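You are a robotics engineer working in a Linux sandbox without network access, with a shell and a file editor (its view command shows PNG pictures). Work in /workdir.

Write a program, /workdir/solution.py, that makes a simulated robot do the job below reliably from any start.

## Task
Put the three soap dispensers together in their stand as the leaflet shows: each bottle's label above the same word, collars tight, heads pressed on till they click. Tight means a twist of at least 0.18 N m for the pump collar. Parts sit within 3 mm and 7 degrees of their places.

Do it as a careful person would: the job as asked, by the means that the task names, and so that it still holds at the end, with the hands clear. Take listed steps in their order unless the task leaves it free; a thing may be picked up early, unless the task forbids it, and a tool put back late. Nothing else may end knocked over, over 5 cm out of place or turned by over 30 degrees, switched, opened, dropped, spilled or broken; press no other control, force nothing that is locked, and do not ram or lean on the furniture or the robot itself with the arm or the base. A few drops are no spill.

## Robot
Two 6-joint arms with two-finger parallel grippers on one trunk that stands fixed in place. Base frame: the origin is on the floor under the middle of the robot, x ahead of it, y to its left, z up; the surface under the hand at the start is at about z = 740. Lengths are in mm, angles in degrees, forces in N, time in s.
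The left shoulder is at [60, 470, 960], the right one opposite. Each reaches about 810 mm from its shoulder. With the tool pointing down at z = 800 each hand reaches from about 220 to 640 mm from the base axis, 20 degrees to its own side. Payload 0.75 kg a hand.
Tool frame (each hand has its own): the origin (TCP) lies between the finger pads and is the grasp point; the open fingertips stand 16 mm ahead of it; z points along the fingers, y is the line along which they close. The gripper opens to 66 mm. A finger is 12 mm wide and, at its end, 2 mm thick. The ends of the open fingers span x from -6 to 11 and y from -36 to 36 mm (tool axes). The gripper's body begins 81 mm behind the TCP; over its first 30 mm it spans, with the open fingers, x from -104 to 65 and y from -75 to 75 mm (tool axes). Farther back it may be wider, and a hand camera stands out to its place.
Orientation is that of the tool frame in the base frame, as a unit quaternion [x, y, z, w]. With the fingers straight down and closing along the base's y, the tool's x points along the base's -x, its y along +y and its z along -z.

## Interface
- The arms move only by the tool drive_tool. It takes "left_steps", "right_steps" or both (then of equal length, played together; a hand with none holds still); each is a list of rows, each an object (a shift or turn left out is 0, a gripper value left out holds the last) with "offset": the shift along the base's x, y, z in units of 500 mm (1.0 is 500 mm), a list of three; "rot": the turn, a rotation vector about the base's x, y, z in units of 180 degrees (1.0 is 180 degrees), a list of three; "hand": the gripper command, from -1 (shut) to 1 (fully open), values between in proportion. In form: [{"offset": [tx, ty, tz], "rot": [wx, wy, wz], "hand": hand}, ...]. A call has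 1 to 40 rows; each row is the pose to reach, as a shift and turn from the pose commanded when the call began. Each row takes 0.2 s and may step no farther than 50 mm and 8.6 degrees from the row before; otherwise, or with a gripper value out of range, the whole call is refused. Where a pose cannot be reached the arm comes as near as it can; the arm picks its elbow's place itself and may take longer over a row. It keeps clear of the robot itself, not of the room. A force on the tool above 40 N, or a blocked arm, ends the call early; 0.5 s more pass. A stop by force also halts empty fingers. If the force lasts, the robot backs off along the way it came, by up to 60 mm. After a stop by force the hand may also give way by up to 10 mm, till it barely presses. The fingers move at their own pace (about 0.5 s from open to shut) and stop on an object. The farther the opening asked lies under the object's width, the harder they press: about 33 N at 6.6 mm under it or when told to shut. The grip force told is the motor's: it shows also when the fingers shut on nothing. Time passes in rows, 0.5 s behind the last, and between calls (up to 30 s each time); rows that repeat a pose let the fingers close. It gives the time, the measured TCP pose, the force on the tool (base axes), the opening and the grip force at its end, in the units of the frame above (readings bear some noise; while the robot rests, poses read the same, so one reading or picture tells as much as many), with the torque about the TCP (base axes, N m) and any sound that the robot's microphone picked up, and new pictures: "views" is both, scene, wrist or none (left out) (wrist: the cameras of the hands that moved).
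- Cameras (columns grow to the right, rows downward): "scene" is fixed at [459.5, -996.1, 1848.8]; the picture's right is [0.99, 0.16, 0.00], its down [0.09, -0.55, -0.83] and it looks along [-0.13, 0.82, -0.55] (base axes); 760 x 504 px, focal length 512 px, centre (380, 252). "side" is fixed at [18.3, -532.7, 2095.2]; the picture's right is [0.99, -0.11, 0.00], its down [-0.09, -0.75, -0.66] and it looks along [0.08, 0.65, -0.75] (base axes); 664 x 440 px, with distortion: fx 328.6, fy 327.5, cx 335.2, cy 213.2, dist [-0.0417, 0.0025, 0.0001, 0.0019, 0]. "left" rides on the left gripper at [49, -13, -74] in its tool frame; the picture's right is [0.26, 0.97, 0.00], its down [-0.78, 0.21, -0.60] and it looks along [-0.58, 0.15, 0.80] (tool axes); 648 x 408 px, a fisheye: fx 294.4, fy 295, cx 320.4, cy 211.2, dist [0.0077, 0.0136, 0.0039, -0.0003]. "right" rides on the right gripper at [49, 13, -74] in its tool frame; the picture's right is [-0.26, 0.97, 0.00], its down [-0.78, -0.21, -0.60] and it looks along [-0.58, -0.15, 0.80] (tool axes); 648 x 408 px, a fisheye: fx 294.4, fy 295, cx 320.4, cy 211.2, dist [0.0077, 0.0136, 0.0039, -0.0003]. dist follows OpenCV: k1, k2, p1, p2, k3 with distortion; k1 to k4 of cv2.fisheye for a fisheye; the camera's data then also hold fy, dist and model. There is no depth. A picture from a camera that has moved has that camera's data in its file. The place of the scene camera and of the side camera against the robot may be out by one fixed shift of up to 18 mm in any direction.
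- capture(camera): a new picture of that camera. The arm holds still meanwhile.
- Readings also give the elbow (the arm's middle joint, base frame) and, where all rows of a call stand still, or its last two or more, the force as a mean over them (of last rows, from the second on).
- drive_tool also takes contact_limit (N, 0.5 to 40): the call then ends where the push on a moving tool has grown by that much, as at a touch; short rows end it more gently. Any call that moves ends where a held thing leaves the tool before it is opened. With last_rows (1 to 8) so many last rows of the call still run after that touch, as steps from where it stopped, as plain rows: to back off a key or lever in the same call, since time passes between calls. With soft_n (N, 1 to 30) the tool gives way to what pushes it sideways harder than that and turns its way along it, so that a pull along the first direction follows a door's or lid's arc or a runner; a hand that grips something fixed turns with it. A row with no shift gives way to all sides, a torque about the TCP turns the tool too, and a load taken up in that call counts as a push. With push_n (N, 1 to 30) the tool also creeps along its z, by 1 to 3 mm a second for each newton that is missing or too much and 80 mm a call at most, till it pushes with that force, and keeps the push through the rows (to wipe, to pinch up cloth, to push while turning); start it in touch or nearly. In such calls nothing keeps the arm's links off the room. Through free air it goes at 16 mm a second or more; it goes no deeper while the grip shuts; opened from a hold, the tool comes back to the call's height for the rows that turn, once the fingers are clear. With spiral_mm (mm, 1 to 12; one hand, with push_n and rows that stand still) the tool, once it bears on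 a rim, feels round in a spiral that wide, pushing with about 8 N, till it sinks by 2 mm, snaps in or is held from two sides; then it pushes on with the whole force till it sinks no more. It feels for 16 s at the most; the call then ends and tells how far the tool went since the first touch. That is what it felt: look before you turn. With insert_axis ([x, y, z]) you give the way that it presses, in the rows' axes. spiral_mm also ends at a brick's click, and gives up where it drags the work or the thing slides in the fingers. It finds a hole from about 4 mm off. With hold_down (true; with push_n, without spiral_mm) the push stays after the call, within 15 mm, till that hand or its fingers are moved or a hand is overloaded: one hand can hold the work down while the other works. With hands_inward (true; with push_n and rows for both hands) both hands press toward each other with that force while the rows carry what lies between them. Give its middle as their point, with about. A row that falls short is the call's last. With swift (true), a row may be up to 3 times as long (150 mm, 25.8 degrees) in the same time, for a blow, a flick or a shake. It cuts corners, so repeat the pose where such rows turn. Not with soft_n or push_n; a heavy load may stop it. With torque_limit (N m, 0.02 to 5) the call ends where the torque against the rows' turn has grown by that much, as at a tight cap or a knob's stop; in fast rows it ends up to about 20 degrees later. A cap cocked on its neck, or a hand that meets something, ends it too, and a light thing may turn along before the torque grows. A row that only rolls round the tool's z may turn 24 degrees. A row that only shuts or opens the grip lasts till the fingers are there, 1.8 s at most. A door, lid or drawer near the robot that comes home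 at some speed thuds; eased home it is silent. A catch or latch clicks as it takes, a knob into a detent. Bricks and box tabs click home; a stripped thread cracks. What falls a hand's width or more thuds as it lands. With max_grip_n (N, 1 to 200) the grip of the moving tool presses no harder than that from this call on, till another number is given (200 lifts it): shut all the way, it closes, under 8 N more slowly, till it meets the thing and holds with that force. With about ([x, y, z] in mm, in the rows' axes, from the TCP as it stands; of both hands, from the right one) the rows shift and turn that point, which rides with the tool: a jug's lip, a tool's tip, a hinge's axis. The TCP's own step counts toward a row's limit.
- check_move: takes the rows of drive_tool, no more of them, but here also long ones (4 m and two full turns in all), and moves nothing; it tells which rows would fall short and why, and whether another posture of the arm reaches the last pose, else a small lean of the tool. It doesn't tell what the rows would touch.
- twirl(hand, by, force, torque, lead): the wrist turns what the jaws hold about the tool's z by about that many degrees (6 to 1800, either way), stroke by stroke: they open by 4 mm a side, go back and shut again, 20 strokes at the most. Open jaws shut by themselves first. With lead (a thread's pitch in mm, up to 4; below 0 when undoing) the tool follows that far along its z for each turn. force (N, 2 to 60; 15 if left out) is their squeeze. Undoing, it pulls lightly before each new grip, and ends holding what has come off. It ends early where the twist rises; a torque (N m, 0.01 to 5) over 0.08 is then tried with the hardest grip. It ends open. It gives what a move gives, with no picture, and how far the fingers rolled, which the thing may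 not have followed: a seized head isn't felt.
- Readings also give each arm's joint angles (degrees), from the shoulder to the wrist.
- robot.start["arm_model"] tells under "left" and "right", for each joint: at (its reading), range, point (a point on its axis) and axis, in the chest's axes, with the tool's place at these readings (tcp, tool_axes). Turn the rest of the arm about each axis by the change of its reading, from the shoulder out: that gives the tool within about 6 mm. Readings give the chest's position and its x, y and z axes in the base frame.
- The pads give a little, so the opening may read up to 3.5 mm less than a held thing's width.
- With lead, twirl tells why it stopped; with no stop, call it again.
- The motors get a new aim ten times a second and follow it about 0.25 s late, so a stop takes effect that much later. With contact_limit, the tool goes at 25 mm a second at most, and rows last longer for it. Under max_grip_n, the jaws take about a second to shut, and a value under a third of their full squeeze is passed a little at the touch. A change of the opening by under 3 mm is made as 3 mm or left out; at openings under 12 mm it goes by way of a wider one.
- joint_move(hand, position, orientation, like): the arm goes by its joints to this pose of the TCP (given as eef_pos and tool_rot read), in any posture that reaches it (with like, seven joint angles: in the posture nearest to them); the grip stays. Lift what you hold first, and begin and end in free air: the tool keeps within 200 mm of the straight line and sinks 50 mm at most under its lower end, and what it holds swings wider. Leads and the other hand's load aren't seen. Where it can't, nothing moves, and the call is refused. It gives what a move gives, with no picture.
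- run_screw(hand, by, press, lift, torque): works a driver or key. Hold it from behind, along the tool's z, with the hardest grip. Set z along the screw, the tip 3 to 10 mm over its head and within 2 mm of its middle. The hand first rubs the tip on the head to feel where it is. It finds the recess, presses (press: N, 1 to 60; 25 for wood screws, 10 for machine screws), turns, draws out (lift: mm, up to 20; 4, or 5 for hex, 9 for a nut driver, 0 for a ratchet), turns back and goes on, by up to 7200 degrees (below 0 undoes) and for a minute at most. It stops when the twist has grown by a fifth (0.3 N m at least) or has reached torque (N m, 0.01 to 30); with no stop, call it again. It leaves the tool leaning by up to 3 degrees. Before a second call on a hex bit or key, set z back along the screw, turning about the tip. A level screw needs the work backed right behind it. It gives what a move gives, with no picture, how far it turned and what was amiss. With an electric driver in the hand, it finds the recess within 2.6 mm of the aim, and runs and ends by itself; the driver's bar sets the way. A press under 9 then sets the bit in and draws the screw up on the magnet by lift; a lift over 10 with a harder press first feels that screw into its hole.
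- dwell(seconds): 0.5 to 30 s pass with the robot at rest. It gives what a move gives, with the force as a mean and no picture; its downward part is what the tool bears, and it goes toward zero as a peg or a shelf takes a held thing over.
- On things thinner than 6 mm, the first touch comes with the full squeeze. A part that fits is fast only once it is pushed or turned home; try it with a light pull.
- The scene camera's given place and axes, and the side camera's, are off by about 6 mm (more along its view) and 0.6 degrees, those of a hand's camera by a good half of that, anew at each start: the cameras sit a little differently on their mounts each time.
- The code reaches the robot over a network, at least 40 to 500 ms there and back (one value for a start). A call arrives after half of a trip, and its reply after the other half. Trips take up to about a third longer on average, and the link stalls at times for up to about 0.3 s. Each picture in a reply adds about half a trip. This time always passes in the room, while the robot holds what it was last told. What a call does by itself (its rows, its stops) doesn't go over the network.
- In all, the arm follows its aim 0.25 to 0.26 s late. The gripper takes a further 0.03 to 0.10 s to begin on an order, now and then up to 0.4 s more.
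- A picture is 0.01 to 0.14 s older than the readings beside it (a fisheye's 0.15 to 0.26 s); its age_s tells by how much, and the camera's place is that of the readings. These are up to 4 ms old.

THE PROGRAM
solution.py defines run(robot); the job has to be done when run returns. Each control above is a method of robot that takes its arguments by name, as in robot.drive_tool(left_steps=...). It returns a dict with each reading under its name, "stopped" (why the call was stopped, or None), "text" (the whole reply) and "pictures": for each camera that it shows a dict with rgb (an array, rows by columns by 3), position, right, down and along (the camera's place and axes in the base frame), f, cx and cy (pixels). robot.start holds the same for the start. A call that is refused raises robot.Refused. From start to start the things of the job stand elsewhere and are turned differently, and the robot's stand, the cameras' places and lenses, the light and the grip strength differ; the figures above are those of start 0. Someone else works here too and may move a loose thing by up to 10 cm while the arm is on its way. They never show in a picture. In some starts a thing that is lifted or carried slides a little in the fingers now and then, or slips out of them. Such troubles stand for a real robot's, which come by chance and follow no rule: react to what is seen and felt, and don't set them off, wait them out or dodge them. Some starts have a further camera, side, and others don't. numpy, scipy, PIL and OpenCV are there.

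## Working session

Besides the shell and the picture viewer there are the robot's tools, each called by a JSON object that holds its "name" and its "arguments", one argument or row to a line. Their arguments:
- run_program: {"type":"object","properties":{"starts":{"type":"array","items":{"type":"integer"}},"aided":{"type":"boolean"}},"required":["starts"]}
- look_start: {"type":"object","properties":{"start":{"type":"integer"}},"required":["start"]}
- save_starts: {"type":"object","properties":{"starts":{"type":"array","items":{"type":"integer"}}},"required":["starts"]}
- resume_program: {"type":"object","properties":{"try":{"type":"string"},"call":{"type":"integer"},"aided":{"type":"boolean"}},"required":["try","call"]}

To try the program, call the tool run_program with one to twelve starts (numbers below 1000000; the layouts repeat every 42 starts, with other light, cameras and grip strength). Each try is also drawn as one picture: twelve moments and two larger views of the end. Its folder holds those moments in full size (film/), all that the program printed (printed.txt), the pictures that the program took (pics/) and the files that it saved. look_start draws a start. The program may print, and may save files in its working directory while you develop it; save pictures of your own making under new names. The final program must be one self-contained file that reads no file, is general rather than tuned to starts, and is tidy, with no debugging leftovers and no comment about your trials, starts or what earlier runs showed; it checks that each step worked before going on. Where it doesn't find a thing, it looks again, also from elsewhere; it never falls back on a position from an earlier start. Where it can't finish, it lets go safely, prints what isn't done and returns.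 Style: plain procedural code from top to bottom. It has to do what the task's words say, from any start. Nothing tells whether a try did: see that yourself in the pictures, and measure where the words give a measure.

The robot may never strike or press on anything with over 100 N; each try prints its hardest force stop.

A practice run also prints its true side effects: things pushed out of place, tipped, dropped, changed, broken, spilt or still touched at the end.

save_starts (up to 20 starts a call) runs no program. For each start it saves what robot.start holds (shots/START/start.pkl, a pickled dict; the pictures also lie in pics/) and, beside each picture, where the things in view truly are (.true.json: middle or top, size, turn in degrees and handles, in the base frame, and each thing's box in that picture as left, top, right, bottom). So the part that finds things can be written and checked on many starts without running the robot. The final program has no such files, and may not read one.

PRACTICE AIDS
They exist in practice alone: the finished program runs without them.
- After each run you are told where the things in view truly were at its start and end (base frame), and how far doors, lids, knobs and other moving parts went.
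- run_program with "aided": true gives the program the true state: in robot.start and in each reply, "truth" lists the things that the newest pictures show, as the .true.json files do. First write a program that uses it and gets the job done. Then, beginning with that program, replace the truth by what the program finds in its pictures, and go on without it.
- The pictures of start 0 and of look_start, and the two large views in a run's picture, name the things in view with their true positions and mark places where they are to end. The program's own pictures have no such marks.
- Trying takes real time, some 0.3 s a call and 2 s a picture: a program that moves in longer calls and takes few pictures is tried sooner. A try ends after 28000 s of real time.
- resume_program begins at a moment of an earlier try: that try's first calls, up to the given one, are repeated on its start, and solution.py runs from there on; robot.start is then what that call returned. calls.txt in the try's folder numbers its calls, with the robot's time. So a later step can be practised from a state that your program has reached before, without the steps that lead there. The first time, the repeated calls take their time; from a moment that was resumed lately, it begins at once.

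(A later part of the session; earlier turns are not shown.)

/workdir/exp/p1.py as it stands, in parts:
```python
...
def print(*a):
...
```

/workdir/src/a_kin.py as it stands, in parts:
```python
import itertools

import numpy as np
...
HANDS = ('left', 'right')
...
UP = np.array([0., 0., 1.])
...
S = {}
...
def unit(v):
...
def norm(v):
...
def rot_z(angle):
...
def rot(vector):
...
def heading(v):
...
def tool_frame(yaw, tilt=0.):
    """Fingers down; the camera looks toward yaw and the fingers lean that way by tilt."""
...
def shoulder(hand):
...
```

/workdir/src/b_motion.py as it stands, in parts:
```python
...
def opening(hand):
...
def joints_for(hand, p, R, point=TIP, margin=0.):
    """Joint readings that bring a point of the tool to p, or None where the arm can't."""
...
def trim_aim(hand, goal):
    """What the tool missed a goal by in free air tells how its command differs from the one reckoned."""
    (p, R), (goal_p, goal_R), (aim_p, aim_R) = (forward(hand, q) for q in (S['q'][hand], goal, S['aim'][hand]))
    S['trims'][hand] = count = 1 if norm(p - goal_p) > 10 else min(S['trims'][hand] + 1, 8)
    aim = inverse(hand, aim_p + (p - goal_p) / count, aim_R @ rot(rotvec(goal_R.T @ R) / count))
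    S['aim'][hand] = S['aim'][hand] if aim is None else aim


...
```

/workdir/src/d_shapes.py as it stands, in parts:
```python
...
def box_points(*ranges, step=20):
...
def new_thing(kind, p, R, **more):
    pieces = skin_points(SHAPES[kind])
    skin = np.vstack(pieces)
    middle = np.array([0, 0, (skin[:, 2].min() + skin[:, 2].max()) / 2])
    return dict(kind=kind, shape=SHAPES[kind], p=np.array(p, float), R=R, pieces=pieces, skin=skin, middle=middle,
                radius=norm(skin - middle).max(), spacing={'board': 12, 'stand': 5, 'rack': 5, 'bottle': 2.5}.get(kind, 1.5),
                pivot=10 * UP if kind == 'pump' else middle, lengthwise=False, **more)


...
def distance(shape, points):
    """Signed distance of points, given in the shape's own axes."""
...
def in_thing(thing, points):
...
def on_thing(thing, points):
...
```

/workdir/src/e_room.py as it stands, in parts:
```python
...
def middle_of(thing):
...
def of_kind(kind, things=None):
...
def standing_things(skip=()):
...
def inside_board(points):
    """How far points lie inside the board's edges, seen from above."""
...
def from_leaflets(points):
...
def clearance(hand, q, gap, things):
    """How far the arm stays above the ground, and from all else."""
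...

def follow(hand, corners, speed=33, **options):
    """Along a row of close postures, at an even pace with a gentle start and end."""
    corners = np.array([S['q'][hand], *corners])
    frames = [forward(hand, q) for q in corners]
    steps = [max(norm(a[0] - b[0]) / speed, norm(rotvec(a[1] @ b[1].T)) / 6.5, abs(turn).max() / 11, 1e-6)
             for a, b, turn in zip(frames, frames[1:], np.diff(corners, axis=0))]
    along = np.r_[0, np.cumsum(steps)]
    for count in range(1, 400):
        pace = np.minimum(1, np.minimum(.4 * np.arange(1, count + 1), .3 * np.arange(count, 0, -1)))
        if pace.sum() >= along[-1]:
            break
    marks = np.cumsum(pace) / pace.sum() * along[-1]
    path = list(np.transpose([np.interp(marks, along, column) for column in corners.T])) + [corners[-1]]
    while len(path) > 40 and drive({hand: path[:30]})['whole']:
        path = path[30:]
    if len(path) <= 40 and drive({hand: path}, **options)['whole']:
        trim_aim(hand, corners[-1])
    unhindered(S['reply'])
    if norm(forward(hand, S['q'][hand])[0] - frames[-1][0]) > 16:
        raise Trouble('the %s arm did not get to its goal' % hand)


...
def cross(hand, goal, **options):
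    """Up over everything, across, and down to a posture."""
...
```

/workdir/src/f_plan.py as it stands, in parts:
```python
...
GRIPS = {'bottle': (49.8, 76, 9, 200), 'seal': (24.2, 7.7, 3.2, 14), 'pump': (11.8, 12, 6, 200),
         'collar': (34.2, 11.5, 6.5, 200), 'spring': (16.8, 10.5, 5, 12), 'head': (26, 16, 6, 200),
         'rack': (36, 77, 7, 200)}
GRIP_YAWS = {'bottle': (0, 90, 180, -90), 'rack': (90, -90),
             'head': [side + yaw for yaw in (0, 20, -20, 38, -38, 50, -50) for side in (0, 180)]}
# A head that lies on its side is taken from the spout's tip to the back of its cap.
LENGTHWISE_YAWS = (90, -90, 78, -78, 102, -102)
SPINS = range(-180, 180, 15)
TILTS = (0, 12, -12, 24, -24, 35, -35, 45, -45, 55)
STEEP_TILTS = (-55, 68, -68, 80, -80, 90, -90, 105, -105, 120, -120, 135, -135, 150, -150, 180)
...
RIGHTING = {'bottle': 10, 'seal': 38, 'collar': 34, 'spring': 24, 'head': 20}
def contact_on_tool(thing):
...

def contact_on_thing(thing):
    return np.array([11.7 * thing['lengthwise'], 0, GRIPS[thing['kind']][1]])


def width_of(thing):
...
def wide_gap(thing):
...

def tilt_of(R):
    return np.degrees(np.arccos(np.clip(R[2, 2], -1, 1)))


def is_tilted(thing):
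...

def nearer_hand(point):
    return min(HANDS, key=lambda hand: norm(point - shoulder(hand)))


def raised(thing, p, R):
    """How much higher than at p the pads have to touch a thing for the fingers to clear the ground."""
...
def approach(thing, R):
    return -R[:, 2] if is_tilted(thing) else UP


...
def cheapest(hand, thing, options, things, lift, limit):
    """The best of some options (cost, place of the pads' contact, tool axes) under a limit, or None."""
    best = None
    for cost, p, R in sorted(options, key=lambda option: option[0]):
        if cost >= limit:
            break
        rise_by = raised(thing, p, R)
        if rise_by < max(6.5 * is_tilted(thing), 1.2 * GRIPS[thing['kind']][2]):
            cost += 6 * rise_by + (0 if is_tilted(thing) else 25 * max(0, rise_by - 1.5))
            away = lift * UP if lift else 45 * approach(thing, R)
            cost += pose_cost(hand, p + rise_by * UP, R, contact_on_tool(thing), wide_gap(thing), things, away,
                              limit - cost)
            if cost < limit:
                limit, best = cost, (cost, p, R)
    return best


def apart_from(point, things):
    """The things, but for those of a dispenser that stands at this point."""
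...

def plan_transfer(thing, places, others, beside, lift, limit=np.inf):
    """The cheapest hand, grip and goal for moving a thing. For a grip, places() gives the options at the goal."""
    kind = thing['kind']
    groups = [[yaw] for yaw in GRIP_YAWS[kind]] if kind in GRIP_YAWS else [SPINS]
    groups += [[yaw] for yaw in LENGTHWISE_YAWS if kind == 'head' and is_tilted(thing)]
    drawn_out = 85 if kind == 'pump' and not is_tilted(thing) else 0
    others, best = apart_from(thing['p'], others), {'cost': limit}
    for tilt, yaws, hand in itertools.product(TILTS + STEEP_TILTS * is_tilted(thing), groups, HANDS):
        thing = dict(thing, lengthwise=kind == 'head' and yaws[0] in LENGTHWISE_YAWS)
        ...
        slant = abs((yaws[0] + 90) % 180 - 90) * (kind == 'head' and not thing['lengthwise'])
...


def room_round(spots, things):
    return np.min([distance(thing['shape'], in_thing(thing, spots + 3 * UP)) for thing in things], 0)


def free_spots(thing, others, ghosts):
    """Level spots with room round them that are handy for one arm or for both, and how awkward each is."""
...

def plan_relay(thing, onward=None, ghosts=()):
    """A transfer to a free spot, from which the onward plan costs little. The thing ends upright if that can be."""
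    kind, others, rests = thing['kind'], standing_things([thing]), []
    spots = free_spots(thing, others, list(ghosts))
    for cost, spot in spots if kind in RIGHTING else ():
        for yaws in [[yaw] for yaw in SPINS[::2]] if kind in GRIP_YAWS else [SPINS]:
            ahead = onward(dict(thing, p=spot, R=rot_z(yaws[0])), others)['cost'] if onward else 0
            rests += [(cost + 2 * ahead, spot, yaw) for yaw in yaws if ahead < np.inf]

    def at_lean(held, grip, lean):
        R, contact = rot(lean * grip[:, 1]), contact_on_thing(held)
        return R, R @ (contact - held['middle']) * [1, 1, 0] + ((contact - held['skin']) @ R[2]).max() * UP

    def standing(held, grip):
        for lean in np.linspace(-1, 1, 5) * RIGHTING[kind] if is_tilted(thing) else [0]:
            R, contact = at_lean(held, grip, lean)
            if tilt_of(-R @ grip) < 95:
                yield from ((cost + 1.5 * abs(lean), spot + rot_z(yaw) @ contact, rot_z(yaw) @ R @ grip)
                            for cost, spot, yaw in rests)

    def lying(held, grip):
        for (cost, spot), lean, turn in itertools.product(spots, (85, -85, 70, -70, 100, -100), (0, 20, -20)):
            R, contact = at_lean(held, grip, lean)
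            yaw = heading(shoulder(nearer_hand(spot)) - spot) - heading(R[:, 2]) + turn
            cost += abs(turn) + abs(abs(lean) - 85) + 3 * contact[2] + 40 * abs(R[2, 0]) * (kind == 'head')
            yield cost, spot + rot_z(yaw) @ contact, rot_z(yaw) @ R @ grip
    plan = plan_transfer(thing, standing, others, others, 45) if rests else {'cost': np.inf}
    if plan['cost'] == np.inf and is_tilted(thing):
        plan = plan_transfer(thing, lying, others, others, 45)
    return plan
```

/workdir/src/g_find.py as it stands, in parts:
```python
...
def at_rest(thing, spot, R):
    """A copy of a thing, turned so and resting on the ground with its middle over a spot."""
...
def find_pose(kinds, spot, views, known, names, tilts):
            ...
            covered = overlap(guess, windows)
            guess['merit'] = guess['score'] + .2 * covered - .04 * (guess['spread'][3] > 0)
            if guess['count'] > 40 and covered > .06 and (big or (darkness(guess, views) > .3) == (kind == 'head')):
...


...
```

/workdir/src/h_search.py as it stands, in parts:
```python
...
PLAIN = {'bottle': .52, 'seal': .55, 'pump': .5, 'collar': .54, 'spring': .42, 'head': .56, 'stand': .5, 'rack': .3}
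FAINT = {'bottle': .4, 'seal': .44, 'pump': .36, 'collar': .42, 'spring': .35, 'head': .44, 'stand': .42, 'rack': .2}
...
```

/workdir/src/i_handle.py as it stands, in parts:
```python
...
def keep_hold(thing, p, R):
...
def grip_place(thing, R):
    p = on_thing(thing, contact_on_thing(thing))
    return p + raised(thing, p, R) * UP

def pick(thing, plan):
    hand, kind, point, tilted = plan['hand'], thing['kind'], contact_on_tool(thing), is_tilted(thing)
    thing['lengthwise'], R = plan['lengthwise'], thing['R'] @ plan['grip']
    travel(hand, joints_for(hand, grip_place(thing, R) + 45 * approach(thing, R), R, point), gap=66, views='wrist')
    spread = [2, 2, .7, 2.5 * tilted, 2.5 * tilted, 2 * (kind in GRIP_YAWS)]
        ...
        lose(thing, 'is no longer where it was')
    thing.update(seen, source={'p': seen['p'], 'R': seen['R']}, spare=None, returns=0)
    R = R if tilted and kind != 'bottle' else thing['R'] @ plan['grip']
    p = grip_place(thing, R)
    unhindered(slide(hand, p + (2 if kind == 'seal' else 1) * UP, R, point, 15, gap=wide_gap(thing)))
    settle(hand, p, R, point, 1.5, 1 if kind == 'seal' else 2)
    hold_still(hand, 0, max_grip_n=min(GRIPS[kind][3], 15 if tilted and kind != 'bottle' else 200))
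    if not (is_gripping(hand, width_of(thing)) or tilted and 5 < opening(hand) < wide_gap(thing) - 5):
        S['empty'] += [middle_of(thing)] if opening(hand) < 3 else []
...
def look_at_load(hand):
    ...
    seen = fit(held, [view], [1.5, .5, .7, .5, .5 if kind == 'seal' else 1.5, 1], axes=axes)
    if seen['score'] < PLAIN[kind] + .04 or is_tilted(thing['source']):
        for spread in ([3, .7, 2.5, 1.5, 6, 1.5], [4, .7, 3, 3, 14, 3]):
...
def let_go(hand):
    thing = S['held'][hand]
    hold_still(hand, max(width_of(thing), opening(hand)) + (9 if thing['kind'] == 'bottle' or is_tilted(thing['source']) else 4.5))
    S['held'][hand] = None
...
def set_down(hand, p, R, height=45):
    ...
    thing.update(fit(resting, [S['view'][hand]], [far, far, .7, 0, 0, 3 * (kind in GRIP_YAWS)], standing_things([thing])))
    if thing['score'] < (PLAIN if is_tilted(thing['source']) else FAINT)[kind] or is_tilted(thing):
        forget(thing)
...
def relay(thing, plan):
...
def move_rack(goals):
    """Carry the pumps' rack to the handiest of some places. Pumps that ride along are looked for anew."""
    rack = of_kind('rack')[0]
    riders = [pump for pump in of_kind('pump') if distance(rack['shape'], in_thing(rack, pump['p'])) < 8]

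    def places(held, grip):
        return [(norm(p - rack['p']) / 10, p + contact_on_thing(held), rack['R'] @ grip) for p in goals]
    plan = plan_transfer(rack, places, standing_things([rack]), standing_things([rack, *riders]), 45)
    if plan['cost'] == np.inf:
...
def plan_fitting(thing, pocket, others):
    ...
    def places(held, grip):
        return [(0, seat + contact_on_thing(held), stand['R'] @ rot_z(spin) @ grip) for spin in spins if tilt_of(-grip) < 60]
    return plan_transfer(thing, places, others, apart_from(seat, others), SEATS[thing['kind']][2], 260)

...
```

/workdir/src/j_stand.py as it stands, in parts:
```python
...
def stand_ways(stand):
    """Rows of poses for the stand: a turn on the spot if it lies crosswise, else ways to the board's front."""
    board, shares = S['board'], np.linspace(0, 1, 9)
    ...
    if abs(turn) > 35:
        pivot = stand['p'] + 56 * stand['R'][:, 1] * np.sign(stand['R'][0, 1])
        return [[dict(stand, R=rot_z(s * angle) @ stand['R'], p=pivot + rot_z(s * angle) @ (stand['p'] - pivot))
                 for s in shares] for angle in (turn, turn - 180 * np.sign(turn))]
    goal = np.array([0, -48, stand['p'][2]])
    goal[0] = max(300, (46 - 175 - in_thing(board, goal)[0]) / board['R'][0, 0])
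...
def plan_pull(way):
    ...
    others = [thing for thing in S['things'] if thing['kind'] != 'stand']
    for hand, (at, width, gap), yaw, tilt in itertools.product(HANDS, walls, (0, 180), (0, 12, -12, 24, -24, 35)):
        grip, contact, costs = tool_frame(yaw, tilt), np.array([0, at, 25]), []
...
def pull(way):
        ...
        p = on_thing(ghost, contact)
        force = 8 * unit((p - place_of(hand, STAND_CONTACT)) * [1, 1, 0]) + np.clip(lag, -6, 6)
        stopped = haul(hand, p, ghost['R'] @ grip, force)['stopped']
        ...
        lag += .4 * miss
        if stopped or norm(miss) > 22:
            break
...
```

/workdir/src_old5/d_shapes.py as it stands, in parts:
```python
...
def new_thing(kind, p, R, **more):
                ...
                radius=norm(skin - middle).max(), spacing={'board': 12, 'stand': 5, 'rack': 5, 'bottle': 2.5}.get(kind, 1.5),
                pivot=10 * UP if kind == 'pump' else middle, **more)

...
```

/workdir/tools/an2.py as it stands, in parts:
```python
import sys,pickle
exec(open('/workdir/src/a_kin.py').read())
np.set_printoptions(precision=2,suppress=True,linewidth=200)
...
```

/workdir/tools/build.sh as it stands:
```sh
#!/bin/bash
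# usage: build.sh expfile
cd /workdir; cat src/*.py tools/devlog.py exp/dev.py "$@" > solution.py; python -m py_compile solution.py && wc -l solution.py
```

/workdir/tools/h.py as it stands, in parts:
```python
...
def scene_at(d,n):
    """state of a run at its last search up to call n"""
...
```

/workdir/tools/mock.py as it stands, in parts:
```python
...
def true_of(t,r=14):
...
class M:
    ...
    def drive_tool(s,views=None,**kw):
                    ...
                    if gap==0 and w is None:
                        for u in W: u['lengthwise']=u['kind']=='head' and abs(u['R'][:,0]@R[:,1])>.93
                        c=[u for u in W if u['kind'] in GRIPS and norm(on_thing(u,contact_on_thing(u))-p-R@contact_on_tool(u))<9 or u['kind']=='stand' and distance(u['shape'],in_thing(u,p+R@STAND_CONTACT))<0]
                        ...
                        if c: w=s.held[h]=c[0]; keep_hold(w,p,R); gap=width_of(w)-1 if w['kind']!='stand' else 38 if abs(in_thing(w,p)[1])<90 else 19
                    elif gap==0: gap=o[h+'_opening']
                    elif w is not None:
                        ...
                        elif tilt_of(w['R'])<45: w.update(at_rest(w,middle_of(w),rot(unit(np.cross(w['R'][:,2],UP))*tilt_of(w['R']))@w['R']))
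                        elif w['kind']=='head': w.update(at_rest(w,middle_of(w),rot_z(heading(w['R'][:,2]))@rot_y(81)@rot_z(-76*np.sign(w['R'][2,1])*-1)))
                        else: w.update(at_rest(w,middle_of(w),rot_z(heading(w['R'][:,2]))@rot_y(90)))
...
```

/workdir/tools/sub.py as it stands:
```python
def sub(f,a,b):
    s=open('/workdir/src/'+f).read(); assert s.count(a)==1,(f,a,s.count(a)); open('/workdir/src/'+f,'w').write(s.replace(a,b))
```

View /workdir/view/a.png

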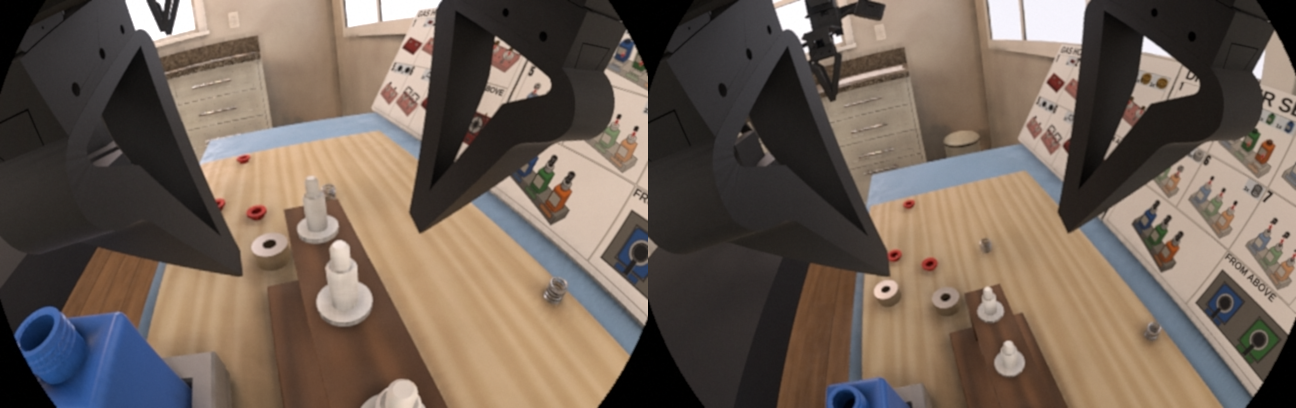

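```bash
cd /workdir; cat > /tmp/e.py <<'E'
exec(open('/workdir/tools/sub.py').read())
# trims, gentler ends
sub('b_motion.py',"count = 1 if norm(p - goal_p) > 10 else min(S['trims'][hand] + 1, 8)","count = min(S['trims'][hand] + 1, 8)")
sub('e_room.py','''def follow(hand, corners, speed=33, **options):
    """Along a row of close postures, at an even pace with a gentle start and end."""
    corners = np.array([S['q'][hand], *corners])
''','''def follow(hand, corners, **options):
    """Along a row of close postures, at an even pace with a gentle start and end."""
    corners, load = np.array([S['q'][hand], *corners]), S['held'][hand]
    speed = 14 if load is not None and load['kind'] == 'rack' else 33
''')
sub('e_room.py',".3 * np.arange(count, 0, -1)",".2 * np.arange(count, 0, -1)")
sub('e_room.py',"frames[-1][0]) > 16:","frames[-1][0]) > 25:")
# pinch
sub('d_shapes.py',"pivot=10 * UP if kind == 'pump' else middle, lengthwise=False, **more)","pivot=10 * UP if kind == 'pump' else middle, **more)")
sub('f_plan.py',"'rack': (36, 77, 7, 200)}","'rack': (36, 71, 9, 200)}")
sub('f_plan.py',"LENGTHWISE_YAWS = (90, -90, 78, -78, 102, -102)\n","LENGTHWISE_YAWS = (90, -90, 78, -78, 102, -102)\nLENGTHWISE = {'contact': np.array([11.7, 0, 16]), 'width': 49.4, 'gap': 63, 'rough': False}\n")
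s=open('/workdir/src/f_plan.py').read()
a,b=s.index('def contact_on_thing'),s.index('def tilt_of')
s=s[:a]+s[b:]
a,b=s.index('def plan_transfer'),s.index('def room_round')
s=s[:a]+'''def planned_grips(thing):
    """The extra cost, the pinch and the tool's axes in the thing's of each grip. A round thing takes any of several."""
    kind, (width, height) = thing['kind'], GRIPS[thing['kind']][:2]
    across = {'contact': height * UP, 'width': width, 'gap': min(66, width + 14), 'rough': False}
    for tilt in TILTS + STEEP_TILTS * is_tilted(thing):
        for yaws in [[yaw] for yaw in GRIP_YAWS[kind]] if kind in GRIP_YAWS else [SPINS]:
            # A finger hides a pump from a camera that looks straight down, and a spout is in the way of a slanting grip.
            slant = abs((yaws[0] + 90) % 180 - 90) * (kind == 'head')
            extra = 40 * (kind == 'pump' and tilt < -15) + max(0, slant - 30) * (1 + 2 * is_tilted(thing))
            yield extra, across, [tool_frame(yaw, tilt) for yaw in yaws]
        for yaw in LENGTHWISE_YAWS if kind == 'head' and is_tilted(thing) else ():
            yield 0, LENGTHWISE, [tool_frame(yaw, tilt)]


def rough_grips(thing):
    """Grips on a thing's middle from any side, with the width that the pads would meet. Square ones cost least."""
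    sweep = box_points((-4, 4), (-40, 40), (-7, 11), step=2)
    for tilt, lean, yaw, height in itertools.product(TILTS, (0, 15, -15), SPINS, (0, 3)):
        grip, centre = thing['R'].T @ tool_frame(yaw, tilt) @ rot([lean, 0, 0]), thing['middle'] + height * thing['R'][2]
        met = sweep[distance(thing['shape'], centre + sweep @ grip.T) < .5]
        between = met[met[:, 2] < 4, 1]
        width, skew = np.ptp(between), np.degrees(np.arcsin(min(1, abs(grip[2, 1]))))
        pinch = {'contact': centre + grip[:, 1] * (between.max() - width / 2), 'width': width, 'gap': width + 10, 'rough': True}
        if width < 54:
            yield 2 * min(skew, 90 - skew) + 6 * height + 8 * (np.ptp(met[:, 1]) - width) + width + abs(lean), pinch, [grip]


def plan_transfer(thing, grips, places, others, beside, lift, limit=np.inf):
    """The cheapest hand, grip and goal for moving a thing. For a grip, places() gives the options at the goal."""
    drawn_out = 85 if thing['kind'] == 'pump' and not is_tilted(thing) else 0
    others, best = apart_from(thing['p'], others), {'cost': limit}
    for (extra, pinch, tools), hand in itertools.product(grips(thing), HANDS):
        held = dict(thing, **pinch)
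        options = [(extra + tilt_of(-thing['R'] @ R) / 2, on_thing(held, held['contact']), thing['R'] @ R) for R in tools]
        start = cheapest(hand, held, options, others, drawn_out, best['cost'])
        if start:
            options = [(start[0] + cost + tilt_of(-R), p, R) for cost, p, R in places(held, tools[0])]
            end = cheapest(hand, held, options, beside, lift, best['cost'])
            if end:
                grip = thing['R'].T @ start[2]
                R = end[2] @ grip.T
                best = {'cost': end[0], 'hand': hand, 'grip': grip, 'pinch': pinch, 'p': end[1] - R @ held['contact'], 'R': R}
    return best if 'hand' in best else {'cost': np.inf}


'''+s[b:]
a=s.index('def plan_relay')
s=s[:a]+'''def plan_relay(thing, onward=None, ghosts=()):
    """A transfer to a free spot, from which the onward plan costs little. The thing ends upright if that can be."""
    kind, others = thing['kind'], standing_things([thing])
    spots = free_spots(thing, others, list(ghosts))

    @functools.cache
    def upright_rests():
        rests = []
        for (cost, spot), yaws in itertools.product(spots, [[yaw] for yaw in SPINS[::2]] if kind in GRIP_YAWS else [SPINS]):
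            ahead = onward(dict(thing, p=spot, R=rot_z(yaws[0])), others)['cost'] if onward else 0
            rests += [(cost + 2 * ahead, spot, yaw) for yaw in yaws if ahead < np.inf]
        return rests

    def standing(held, grip):
        for lean in np.linspace(-1, 1, 5) * RIGHTING[kind] if is_tilted(thing) else [0]:
            R = rot(lean * grip[:, 1])
            if tilt_of(-R @ grip) < 95:
                contact = contact_at_rest(held, R)
                yield from ((cost + 1.5 * abs(lean), spot + rot_z(yaw) @ contact, rot_z(yaw) @ R @ grip)
                            for cost, spot, yaw in upright_rests())

    def lying(held, grip):
        for (cost, spot), lean, turn in itertools.product(spots, (85, -85, 70, -70, 100, -100), (0, 20, -20)):
            R = rot(lean * grip[:, 1])
            contact, yaw = contact_at_rest(held, R), heading(shoulder(nearer_hand(spot)) - spot) - heading(R[:, 2]) + turn
            cost += abs(turn) + abs(abs(lean) - 85) + 3 * contact[2] + 40 * abs(R[2, 0]) * (kind == 'head')
            yield cost, spot + rot_z(yaw) @ contact, rot_z(yaw) @ R @ grip
    plan = plan_transfer(thing, planned_grips, standing, others, others, 45) if kind in RIGHTING else {'cost': np.inf}
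    if plan['cost'] == np.inf and is_tilted(thing):
        plan = plan_transfer(thing, planned_grips, lying, others, others, 45)
    return plan


def plan_retrieval(thing):
    """For a thing that no planned grip reaches: any grip, to lay it in the open as it lay, its top toward a shoulder."""
    others = standing_things([thing])
    spots = free_spots(thing, others, [])

    def as_it_lay(held, grip):
        for (cost, spot), yaw in itertools.product(spots, SPINS):
            R = rot_z(yaw) @ thing['R']
            toward = unit((shoulder(nearer_hand(spot)) - spot) * [1, 1, 0]) @ R[:, 2]
            yield cost + 30 * (1 - toward), spot + contact_at_rest(held, R), R @ grip
    return plan_transfer(thing, rough_grips, as_it_lay, others, others, 45)
'''
s=s.replace("def plan_relay(",'''def contact_at_rest(held, R):
    """Where the pads touch a thing that rests, turned so, with its middle over the origin."""
    return R @ (held['contact'] - held['middle']) * [1, 1, 0] + ((held['contact'] - held['skin']) @ R[2]).max() * UP


def plan_relay(''')
s=s.replace("wide_gap(thing)","thing['gap']").replace('''    return -R[:, 2] if is_tilted(thing) else UP''','''    return -R[:, 2] if is_askew(thing) else UP''')
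s=s.replace("def nearer_hand",'''def is_askew(thing):
    """Whether it is not taken standing, by a planned grip."""
    return is_tilted(thing) or thing['rough']


def nearer_hand''')
s=s.replace("max(6.5 * is_tilted(thing), 1.2","max(6.5 * is_askew(thing), 1.2").replace("(0 if is_tilted(thing) else 25","(0 if is_askew(thing) else 25")
open('/workdir/src/f_plan.py','w').write(s)
sub('a_kin.py',"import itertools\n","import functools\nimport itertools\n")
s=open('/workdir/src/i_handle.py').read()
s=s.replace("contact_on_thing(thing)","thing['contact']").replace("contact_on_thing(held)","held['contact']").replace("wide_gap(thing)","thing['gap']").replace("width_of(thing)","thing['width']")
open('/workdir/src/i_handle.py','w').write(s)
sub('i_handle.py','''    hand, kind, point, tilted = plan['hand'], thing['kind'], contact_on_tool(thing), is_tilted(thing)
    thing['lengthwise'], R = plan['lengthwise'], thing['R'] @ plan['grip']
''','''    thing.update(plan['pinch'])
    hand, kind, point, askew = plan['hand'], thing['kind'], contact_on_tool(thing), is_askew(thing)
    R, tilted = thing['R'] @ plan['grip'], is_tilted(thing)
''')
sub('i_handle.py',"source={'p': seen['p'], 'R': seen['R']}, spare","source={'p': seen['p'], 'R': seen['R']}, askew=askew, spare")
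sub('i_handle.py',"R = R if tilted and kind != 'bottle' else","R = R if askew and kind != 'bottle' else")
sub('i_handle.py',"15 if tilted and kind != 'bottle' else 200))","15 if askew and kind != 'bottle' else 200))")
sub('i_handle.py',"or tilted and 5 < opening(hand) < thing['gap'] - 5):","or askew and 5 < opening(hand) < thing['gap'] - 3):")
sub('i_handle.py',"PLAIN[kind] + .04 or is_tilted(thing['source']):","PLAIN[kind] + .04 or thing['askew']:")
sub('i_handle.py',"thing['kind'] == 'bottle' or is_tilted(thing['source']) else","thing['kind'] == 'bottle' or thing['askew'] else")
sub('i_handle.py',"(PLAIN if is_tilted(thing['source']) else FAINT)","(PLAIN if thing['askew'] else FAINT)")
sub('i_handle.py',"plan_transfer(rack, places,","plan_transfer(rack, planned_grips, places,")
sub('i_handle.py',"plan_transfer(thing, places,","plan_transfer(thing, planned_grips, places,")
sub('i_handle.py','''    rack = of_kind('rack')[0]
    shut_in =''','''    for part in parts if kind not in ('bottle', 'pump') else ():
        plan = plan_retrieval(part)
        if plan['cost'] < np.inf:
            return relay(part, plan)
    rack = of_kind('rack')[0]
    shut_in =''')
sub('g_find.py',"- .04 * (guess['spread'][3] > 0)","- .04 * (guess['spread'][3] > 0) - .1 * (big and tilt_of(guess['R']) > 110)")
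# stand
sub('j_stand.py','''    """Rows of poses for the stand: a turn on the spot if it lies crosswise, else ways to the board's front."""''','''    """Rows of poses for the stand: towed round by its near end if it lies crosswise, else ways to the board's front."""''')
sub('j_stand.py','''        pivot = stand['p'] + 56 * stand['R'][:, 1] * np.sign(stand['R'][0, 1])
        return [[dict(stand, R=rot_z(s * angle) @ stand['R'], p=pivot + rot_z(s * angle) @ (stand['p'] - pivot))
                 for s in shares] for angle in (turn, turn - 180 * np.sign(turn))]
''','''        far, angles = stand['R'][:, 1] * np.sign(stand['R'][0, 1]), (turn, turn - 180 * np.sign(turn))
        pivots = [stand['p'] + 56 * far + 66 * np.sign(angle) * np.cross(far, UP) for angle in angles]
        return [[dict(stand, R=rot_z(s * angle) @ stand['R'], p=pivot + rot_z(s * angle) @ (stand['p'] - pivot))
                 for s in shares] for angle, pivot in zip(angles, pivots)]
''')
sub('j_stand.py',"(0, 180), (0, 12, -12, 24, -24, 35)):","(0, 180), TILTS):")
sub('j_stand.py',"force = 8 * unit","force = 11 * unit")
sub('j_stand.py',"norm(miss) > 22:","norm(miss) > 32:")
E
python /tmp/e.py; grep -n "contact_on_thing\|wide_gap\|width_of" src/*.py exp/dev.py tools/mock.py | cut -c1-150
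cat > /tmp/w3.py <<'E'
exec(open('/workdir/tools/h.py').read())
CASES=((1109,175,(615,-289)),(1120,165,(640,-100)),(1110,174,(640,160)),(1116,167,(655,-125)))
def case(s,n,xy):
    scene_at('/workdir/runs/020_start%d'%s,n); t=min(of_kind('head'),key=lambda t:norm(t['p'][:2]-xy)); S['things']=[u for u in S['things'] if u is t or u['kind'] in('rack','stand','bottle')]
    return t
for c in CASES:
    t=case(*c); m=middle_of(t)
    print(c,'mid',m.round(),'axis',t['R'][:,2].round(2),'spout',t['R'][:,0].round(2),'in board %.0f leaflet %.0f'%(inside_board(m),from_leaflets(m)),'board z',S['board']['p'][2].round(),'reach',[norm((m-shoulder(h))[:2]).round() for h in HANDS],'rack',of_kind('rack')[0]['p'].round())
    t0=time.process_time(); p=plan_retrieval(t)
    if 'hand' in p:
        R=t['R']@p['grip']; h=dict(t,**p['pinch']); c=on_thing(h,h['contact']); r=raised(h,c,R); q=joints_for(p['hand'],c+r*UP,R,contact_on_tool(t))
        print('   ',p['hand'],'cost %.0f'%p['cost'],'z',R[:,2].round(2),'y',R[:,1].round(2),'y in thing',p['grip'][:,1].round(2),p['pinch'],'raised %.1f'%r,'q',q.round(),clearance(p['hand'],q,h['gap'],standing_things([t])),'to',p['p'].round())
    print('    cpu %.1f'%(time.process_time()-t0))
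E
python /tmp/w3.py
```

```text
tools/mock.py:63:                        c=[u for u in W if u['kind'] in GRIPS and norm(on_thing(u,contact_on_thing(u))-p-R@contact_on_tool(u))<9 or u
tools/mock.py:65:                        if c: w=s.held[h]=c[0]; keep_hold(w,p,R); gap=width_of(w)-1 if w['kind']!='stand' else 38 if abs(in_thing(w,p
(1109, 175, (615, -289)) mid [ 619. -289.  755.] axis [ 0.77  0.   -0.64] spout [-0.11 -0.98 -0.14] in board -33 leaflet 12 board z 751.0 reach [np.float64(942.0), np.float64(587.0)] rack [435. -99. 752.]
    right cost 113 z [ 0.21 -0.   -0.98] y [ 0. -1. -0.] y in thing [ 0.98 -0.17 -0.  ] {'contact': array([11.53, -2.02, 10.44]), 'width': np.float64(48.78048780487805), 'gap': np.float64(58.78048780487805), 'rough': True} raised 0.0 q [  18.   52.   66.   -5.   52. -162.] (np.float64(9.679500223379932), np.float64(3.4072172719924794)) to [ 533. -349.  773.]
    cpu 2.8
(1120, 165, (640, -100)) mid [ 643. -101.  748.] axis [ 0.97 -0.21  0.12] spout [-0.18 -0.96 -0.23] in board -14 leaflet 31 board z 748.0 reach [np.float64(816.0), np.float64(690.0)] rack [454.  81. 750.]
    right cost 177 z [ 0.57  0.   -0.82] y [ 0. -1.  0.] y in thing [ 0.96 -0.2   0.21] {'contact': array([11.18, -2.39, 13.01]), 'width': np.float64(48.78048780487805), 'gap': np.float64(58.78048780487805), 'rough': True} raised 0.0 q [  37.   68.   41.  -29.   48. -127.] (np.float64(2.918271568634509), np.float64(22.997620600810226)) to [ 484. -201.  759.]
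    cpu 2.9
(1110, 174, (640, 160)) mid [645. 160. 748.] axis [ 0.95 -0.27  0.15] spout [ 0.3   0.92 -0.26] in board -15 leaflet 23 board z 749.0 reach [np.float64(662.0), np.float64(860.0)] rack [ 553. -111.  749.]
    left cost 147 z [ 0.41 -0.   -0.91] y [ 0. -1. -0.] y in thing [-0.92 -0.29  0.27] {'contact': array([-0.89, -0.29, 10.77]), 'width': np.float64(27.317073170731707), 'gap': np.float64(37.3170731707317), 'rough': True} raised 0.0 q [  32.   66.   40.  -16.   53. -143.] (np.float64(4.640075984968121), np.float64(14.252189138638368)) to [344. 174. 760.]
    cpu 2.6
(1116, 167, (655, -125)) mid [ 655. -125.  743.] axis [ 0. -0. -1.] spout [-0.16  0.99 -0.  ] in board -40 leaflet 19 board z 748.0 reach [np.float64(842.0), np.float64(688.0)] rack [539.  65. 747.]
    right cost 182 z [ 0.55  0.15 -0.82] y [ 0.26 -0.97 -0.  ] y in thing [-1.   0.1  0. ] {'contact': array([11.65, -1.13, 10.5 ]), 'width': np.float64(48.78048780487804), 'gap': np.float64(58.78048780487804), 'rough': True} raised 1.5 q [  32.   64.   48.  -13.   36. -150.] (np.float64(1.9999999999997726), np.float64(8.22432525942523)) to [ 444. -127.  769.]
    cpu 3.4
```

```bash
cd /workdir; cat > /tmp/e.py <<'E'
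s=open('/workdir/src/f_plan.py').read()
a,b=s.index('def rough_grips'),s.index('def plan_transfer')
s=s[:a]+'''def rough_grips(thing):
    """Grips from any side, with the width that the pads would meet. Square ones that can't miss cost least."""
    sweep, levels = box_points((-8, 8), (-40, 40), (-9, 9), step=2.1), (thing['middle'][2], GRIPS[thing['kind']][1])
    for tilt, lean, yaw, level in itertools.product(TILTS, (0, 15, -15), SPINS, levels):
        p, R = on_thing(thing, level * UP), tool_frame(yaw, tilt) @ rot([lean, 0, 0])
        if all(joints_for(hand, p, R) is None for hand in HANDS):
            continue
        for _ in range(2):
            near = sweep[distance(thing['shape'], in_thing(thing, p + sweep @ R.T)) < .5]
            met = near[(abs(near[:, 0]) < 3) & (near[:, 2] < 4), 1]
            if len(met) < 10:
                break
            span, p = np.ptp(near[:, 1]), p + R[:, 1] * (near[:, 1].min() + near[:, 1].max()) / 2
            p = p + raised(dict(thing, gap=span + 11), p, R) * UP
        else:
            skew = tilt_of(thing['R'].T @ R[:, [2, 0, 1]]) % 90
            pinch = {'contact': in_thing(thing, p), 'width': np.ptp(met), 'gap': min(66, span + 11), 'rough': True}
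            yield 2 * min(skew, 90 - skew) + 7 * (span - np.ptp(met)) + span + abs(lean), pinch, [thing['R'].T @ R]


'''+s[b:]
open('/workdir/src/f_plan.py','w').write(s)
E
python /tmp/e.py; python /tmp/w3.py | sed 's/np.float64//g'
```

```text
(1109, 175, (615, -289)) mid [ 619. -289.  755.] axis [ 0.77  0.   -0.64] spout [-0.11 -0.98 -0.14] in board -33 leaflet 12 board z 751.0 reach [(942.0), (587.0)] rack [435. -99. 752.]
    right cost 137 z [ 0.26  0.2  -0.94] y [0.2  0.95 0.25] y in thing [-0.99 -0.15 -0.01] {'contact': array([12.18, -3.51, 11.35]), 'width': (47.179487179487175), 'gap': (58.179487179487175), 'rough': True} raised 0.0 q [14. 49. 72. 11. 43. 17.] ((1.9999999999997726), (2.660480147855379)) to [ 533. -351.  773.]
    cpu 4.1
(1120, 165, (640, -100)) mid [ 643. -101.  748.] axis [ 0.97 -0.21  0.12] spout [-0.18 -0.96 -0.23] in board -14 leaflet 31 board z 748.0 reach [(816.0), (690.0)] rack [454.  81. 750.]
    right cost 140 z [ 0.39  0.47 -0.79] y [ 0.89 -0.39  0.21] y in thing [ 0.16 -0.14  0.98] {'contact': array([ -3.6 , -13.24,  10.16]), 'width': (22.564102564102562), 'gap': (33.56410256410256), 'rough': True} raised 0.0 q [ 28.  62.  52.  25.  35. 120.] ((2.0), (22.19184426588078)) to [ 492. -203.  759.]
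    cpu 1.3
(1110, 174, (640, 160)) mid [645. 160. 748.] axis [ 0.95 -0.27  0.15] spout [ 0.3   0.92 -0.26] in board -15 leaflet 23 board z 749.0 reach [(662.0), (860.0)] rack [ 553. -111.  749.]
    left cost 139 z [ 0.6   0.11 -0.79] y [0.11 0.97 0.21] y in thing [ 0.87  0.48 -0.13] {'contact': array([-3.76,  6.19, 11.89]), 'width': (24.615384615384613), 'gap': (35.61538461538461), 'rough': True} raised 0.0 q [ 36.  63.  50. -39.  44.  46.] ((1.9999999999998863), (19.20216757486273)) to [338. 169. 760.]
    cpu 1.9
(1116, 167, (655, -125)) mid [ 655. -125.  743.] axis [ 0. -0. -1.] spout [-0.16  0.99 -0.  ] in board -40 leaflet 19 board z 748.0 reach [(842.0), (688.0)] rack [539.  65. 747.]
    right cost 140 z [ 0.68  0.18 -0.71] y [ 0.26 -0.97 -0.  ] y in thing [-1.   0.1  0. ] {'contact': array([0.  , 0.  , 0.06]), 'width': (20.51282051282051), 'gap': (31.51282051282051), 'rough': True} raised 0.0 q [  32.   59.   62.  -37.   21. -127.] ((1.9999999999998863), (13.745998719283287)) to [ 444. -127.  769.]
    cpu 2.1
```

```bash
cd /workdir; cat > /tmp/e.py <<'E'
exec(open('/workdir/tools/sub.py').read())
sub('f_plan.py','''            skew = tilt_of(thing['R'].T @ R[:, [2, 0, 1]]) % 90
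            pinch = {'contact': in_thing(thing, p), 'width': np.ptp(met), 'gap': min(66, span + 11), 'rough': True}
            yield 2 * min(skew, 90 - skew) + 7 * (span - np.ptp(met)) + span + abs(lean), pinch, [thing['R'].T @ R]
''','''            skew, aside = tilt_of(thing['R'].T @ R[:, [2, 0, 1]]) % 90, norm(np.cross(p - on_thing(thing, level * UP), R[:, 1]))
            pinch = {'contact': in_thing(thing, p), 'width': np.ptp(met), 'gap': min(66, span + 11), 'rough': True}
            if aside < 9:
                yield 2 * min(skew, 90 - skew) + 7 * (span - np.ptp(met)) + aside ** 2 + span / 2, pinch, [thing['R'].T @ R]
''')
E
python /tmp/e.py; python /tmp/w3.py | sed 's/np.float64//g'
```

```text
(1109, 175, (615, -289)) mid [ 619. -289.  755.] axis [ 0.77  0.   -0.64] spout [-0.11 -0.98 -0.14] in board -33 leaflet 12 board z 751.0 reach [(942.0), (587.0)] rack [435. -99. 752.]
    right cost 116 z [ 0.21 -0.   -0.98] y [ 0. -1. -0.] y in thing [ 0.98 -0.17 -0.  ] {'contact': array([11.11, -1.95, 10.44]), 'width': (43.07692307692307), 'gap': (58.179487179487175), 'rough': True} raised 0.0 q [  18.   52.   66.   -5.   52. -162.] ((9.67950022338016), (3.406274369187807)) to [ 533. -349.  773.]
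    cpu 3.9
(1120, 165, (640, -100)) mid [ 643. -101.  748.] axis [ 0.97 -0.21  0.12] spout [-0.18 -0.96 -0.23] in board -14 leaflet 31 board z 748.0 reach [(816.0), (690.0)] rack [454.  81. 750.]
    right cost 153 z [ 0.57  0.   -0.82] y [ 0. -1.  0.] y in thing [ 0.96 -0.2   0.21] {'contact': array([11.75, -2.52, 13.14]), 'width': (49.230769230769226), 'gap': (60.230769230769226), 'rough': True} raised 0.0 q [  37.   67.   42.  -29.   48. -127.] ((2.8589601505186124), (22.996677698005225)) to [ 484. -201.  759.]
    cpu 1.0
(1110, 174, (640, 160)) mid [645. 160. 748.] axis [ 0.95 -0.27  0.15] spout [ 0.3   0.92 -0.26] in board -15 leaflet 23 board z 749.0 reach [(662.0), (860.0)] rack [ 553. -111.  749.]
    left cost 149 z [ 0.6   0.11 -0.79] y [-0.11 -0.97 -0.21] y in thing [-0.87 -0.48  0.13] {'contact': array([-1.07,  3.9 , 11.11]), 'width': (24.615384615384613), 'gap': (39.717948717948715), 'rough': True} raised 0.0 q [  36.   62.   53.  -40.   43. -132.] ((1.9999999999998863), (16.507218114730815)) to [343. 172. 760.]
    cpu 1.6
(1116, 167, (655, -125)) mid [ 655. -125.  743.] axis [ 0. -0. -1.] spout [-0.16  0.99 -0.  ] in board -40 leaflet 19 board z 748.0 reach [(842.0), (688.0)] rack [539.  65. 747.]
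    right cost 165 z [ 0.55  0.15 -0.82] y [ 0.26 -0.97 -0.  ] y in thing [-1.   0.1  0. ] {'contact': array([12.25, -1.19,  9.03]), 'width': (47.179487179487175), 'gap': (60.230769230769226), 'rough': True} raised 0.0 q [  32.   64.   48.  -13.   36. -150.] ((1.9999999999995453), (8.19727168150128)) to [ 444. -127.  769.]
    cpu 1.6
```

```bash
cd /workdir; python - <<'E'
s=open('tools/mock.py').read()
a,b=s.index("                        for u in W: u['lengthwise']"),s.index("                    elif gap==0: gap=o")
s=s[:a]+'''                        import sys as _s
                        f=_s._getframe()
                        while f.f_code.co_name not in('pick','pull','tighten'): f=f.f_back
                        t=f.f_locals[{'pick':'thing','pull':'stand','tighten':'collar'}[f.f_code.co_name]]; w=true_of(t)
                        if w is not None: s.held[h]=w; keep_hold(w,p,R); gap=t['width']-1 if w['kind']!='stand' else 38 if abs(in_thing(w,p)[1])<90 else 19
'''+s[b:]
s=s.replace("elif w['kind']=='head': w.update","elif tilt_of(w['R'])>165: w.update(at_rest(w,middle_of(w),w['R']))\n                        elif w['kind']=='head': w.update")
open('tools/mock.py','w').write(s)
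E
ls /tmp/scene*.pkl | tr '\n' ' '; cat tools/mkscenes.py | head -30; (timeout 570 python tools/mock.py 18 10 31 > /tmp/m1.txt 2>&1 & timeout 570 python tools/mock.py 24 32 28 > /tmp/m2.txt 2>&1; wait); cat /tmp/m1.txt /tmp/m2.txt | cut -c1-400
```

```text
/tmp/scene0.pkl /tmp/scene1.pkl /tmp/scene10.pkl /tmp/scene11.pkl /tmp/scene12.pkl /tmp/scene13.pkl /tmp/scene15.pkl /tmp/scene17.pkl /tmp/scene18.pkl /tmp/scene2.pkl /tmp/scene21.pkl /tmp/scene22.pkl /tmp/scene24.pkl /tmp/scene28.pkl /tmp/scene29.pkl /tmp/scene3.pkl /tmp/scene30.pkl /tmp/scene31.pkl /tmp/scene32.pkl /tmp/scene33.pkl /tmp/scene35.pkl /tmp/scene36.pkl /tmp/scene37.pkl /tmp/scene39.pkl /tmp/scene4.pkl /tmp/scene40.pkl /tmp/scene41.pkl /tmp/scene5.pkl /tmp/scene6.pkl /tmp/scene7.pkl /tmp/scene8.pkl exec(open('/workdir/tools/h.py').read())
D=all_runs()
for d in sorted(glob.glob('/workdir/runs/015_*')): D.setdefault(int(d.split('start')[1])%42,[]).append(d)
for k in sorted(D)[int(sys.argv[1])::2]:
    d=D[k][-1]; t0=time.process_time()
    if '015_' in d: L,VV=searched(d); n=[l[0] for l in L if l[1]=='note' and l[2]=='cal'][0]; V=[v for v in VV if v['n']<=n]; more=[v for v in VV if v['n']>n]; T=truths([l for l in L if l[0]<=n])
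    else:
        V,T=survey_of(d); more=[]; S['wood']={}; learn_wood(V); find_board(V); find_leaflets(V,matched_rays(V))
    S.update(things=[],stacks=[[],[],[]],empty=[])
    def look_round(p,*a,**k): return [v for v in more if norm(v['eye']-p)<230]
    search(V); keep={n:S[n] for n in('board','leaflets','table')}
    pickle.dump(dict(keep,things=[{n:v for n,v in t.items() if n!='views'} for t in S['things']]),open('/tmp/scene%d.pkl'%k,'wb'))
    out=[]
    for t in S['things']:
        if t['kind'] in('rack','pump','stand'): continue
        c=[u for u in T if [v for n,v in KIND.items() if n in u['name']][:1]==[t['kind']] and 'board' not in u['name'] and norm((np.array(u['centre'])-middle_of(t))[:2])<28]
        if not c or is_tilted(t) or (c[0]['tilt'] or 0)>5: out.append('%s%s t%.0f s%.2f true %s'%(t['kind'],middle_of(t)[:2].round(),tilt_of(t['R']),t['score'],c[0]['tilt'] if c else '?'))
    print(k,len(S['things']),[n for n in GRIPS if len(of_kind(n))<3],out,'%.0fs'%(time.process_time()-t0),flush=True)
18 20 [6, 6, 6] relays 12 pulls 1 troubles 0 calls 374 t 960 cpu 91 []
10 20 [6, 6, 6] relays 6 pulls 2 troubles 0 calls 333 t 811 cpu 38 []
31 20 [6, 6, 6] relays 9 pulls 2 troubles 0 calls 355 t 849 cpu 34 []
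24 20 [6, 6, 6] relays 5 pulls 1 troubles 0 calls 313 t 780 cpu 50 []
32 20 [6, 6, 6] relays 8 pulls 2 troubles 0 calls 350 t 848 cpu 52 []
28 20 [6, 6, 6] relays 9 pulls 1 troubles 0 calls 345 t 860 cpu 60 []
```

```bash
cd /workdir; grep -h "RELAY head\|RELAY rack\|PULL" /tmp/mock/{18,31}/dev.txt | cut -c1-170; sed -i 's/CAP=820/CAP=1000/' exp/r1.py; tools/build.sh exp/p1.py exp/r1.py
```

```text
16 39s RELAY head [353.2  32.3 750.9] yaw 69 tilt 0 None s0.60 left cost 1 grip -160/0 to [552. 500. 751.] lean 0 cpu 2
52 137s PULL stand [516.4 179.  750.6] yaw 180 tilt 0 None s0.60 to stand [324.9 -48.  750.6] yaw 179 tilt 0
307 745s RELAY head [ 460.8 -312.   759. ] yaw -65 tilt 180 None s0.60 right cost 203 grip -102/-135 to [ 467. -319.  754.] lean 100 cpu 35
318 786s RELAY head [635.  162.1 749.9] yaw 83 tilt 74 None s0.60 left cost 100 grip -90/-105 to [535. 287. 767.] lean 100 cpu 51
329 834s RELAY head [ 467.1 -319.2  749.2] yaw -72 tilt 81 None s0.60 right cost 102 grip 102/-68 to [ 433. -214.  754.] lean 20 cpu 70
337 859s RELAY head [534.8 287.4 761.2] yaw -113 tilt 81 None s0.60 left cost 149 grip 102/-68 to [337. 169. 754.] lean 20 cpu 88
16 51s PULL stand [513.9 -70.7 752. ] yaw 92 tilt 0 None s0.60 to stand [501.7  52.6 752. ] yaw 0 tilt 0
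47 123s RELAY head [ 363.5 -173.7  751.3] yaw 148 tilt 0 None s0.60 right cost 6 grip -160/0 to [ 322. -253.  751.] lean 0 cpu 134
55 146s RELAY head [322.1 -75.3 753.5] yaw -92 tilt 0 None s0.60 right cost 13 grip 160/0 to [ 349. -434.  751.] lean 0 cpu 134
77 206s PULL stand [501.7  52.6 752. ] yaw 0 tilt 0 None s0.65 to stand [318.3 -48.  752. ] yaw 0 tilt 0
2269 solution.py
```

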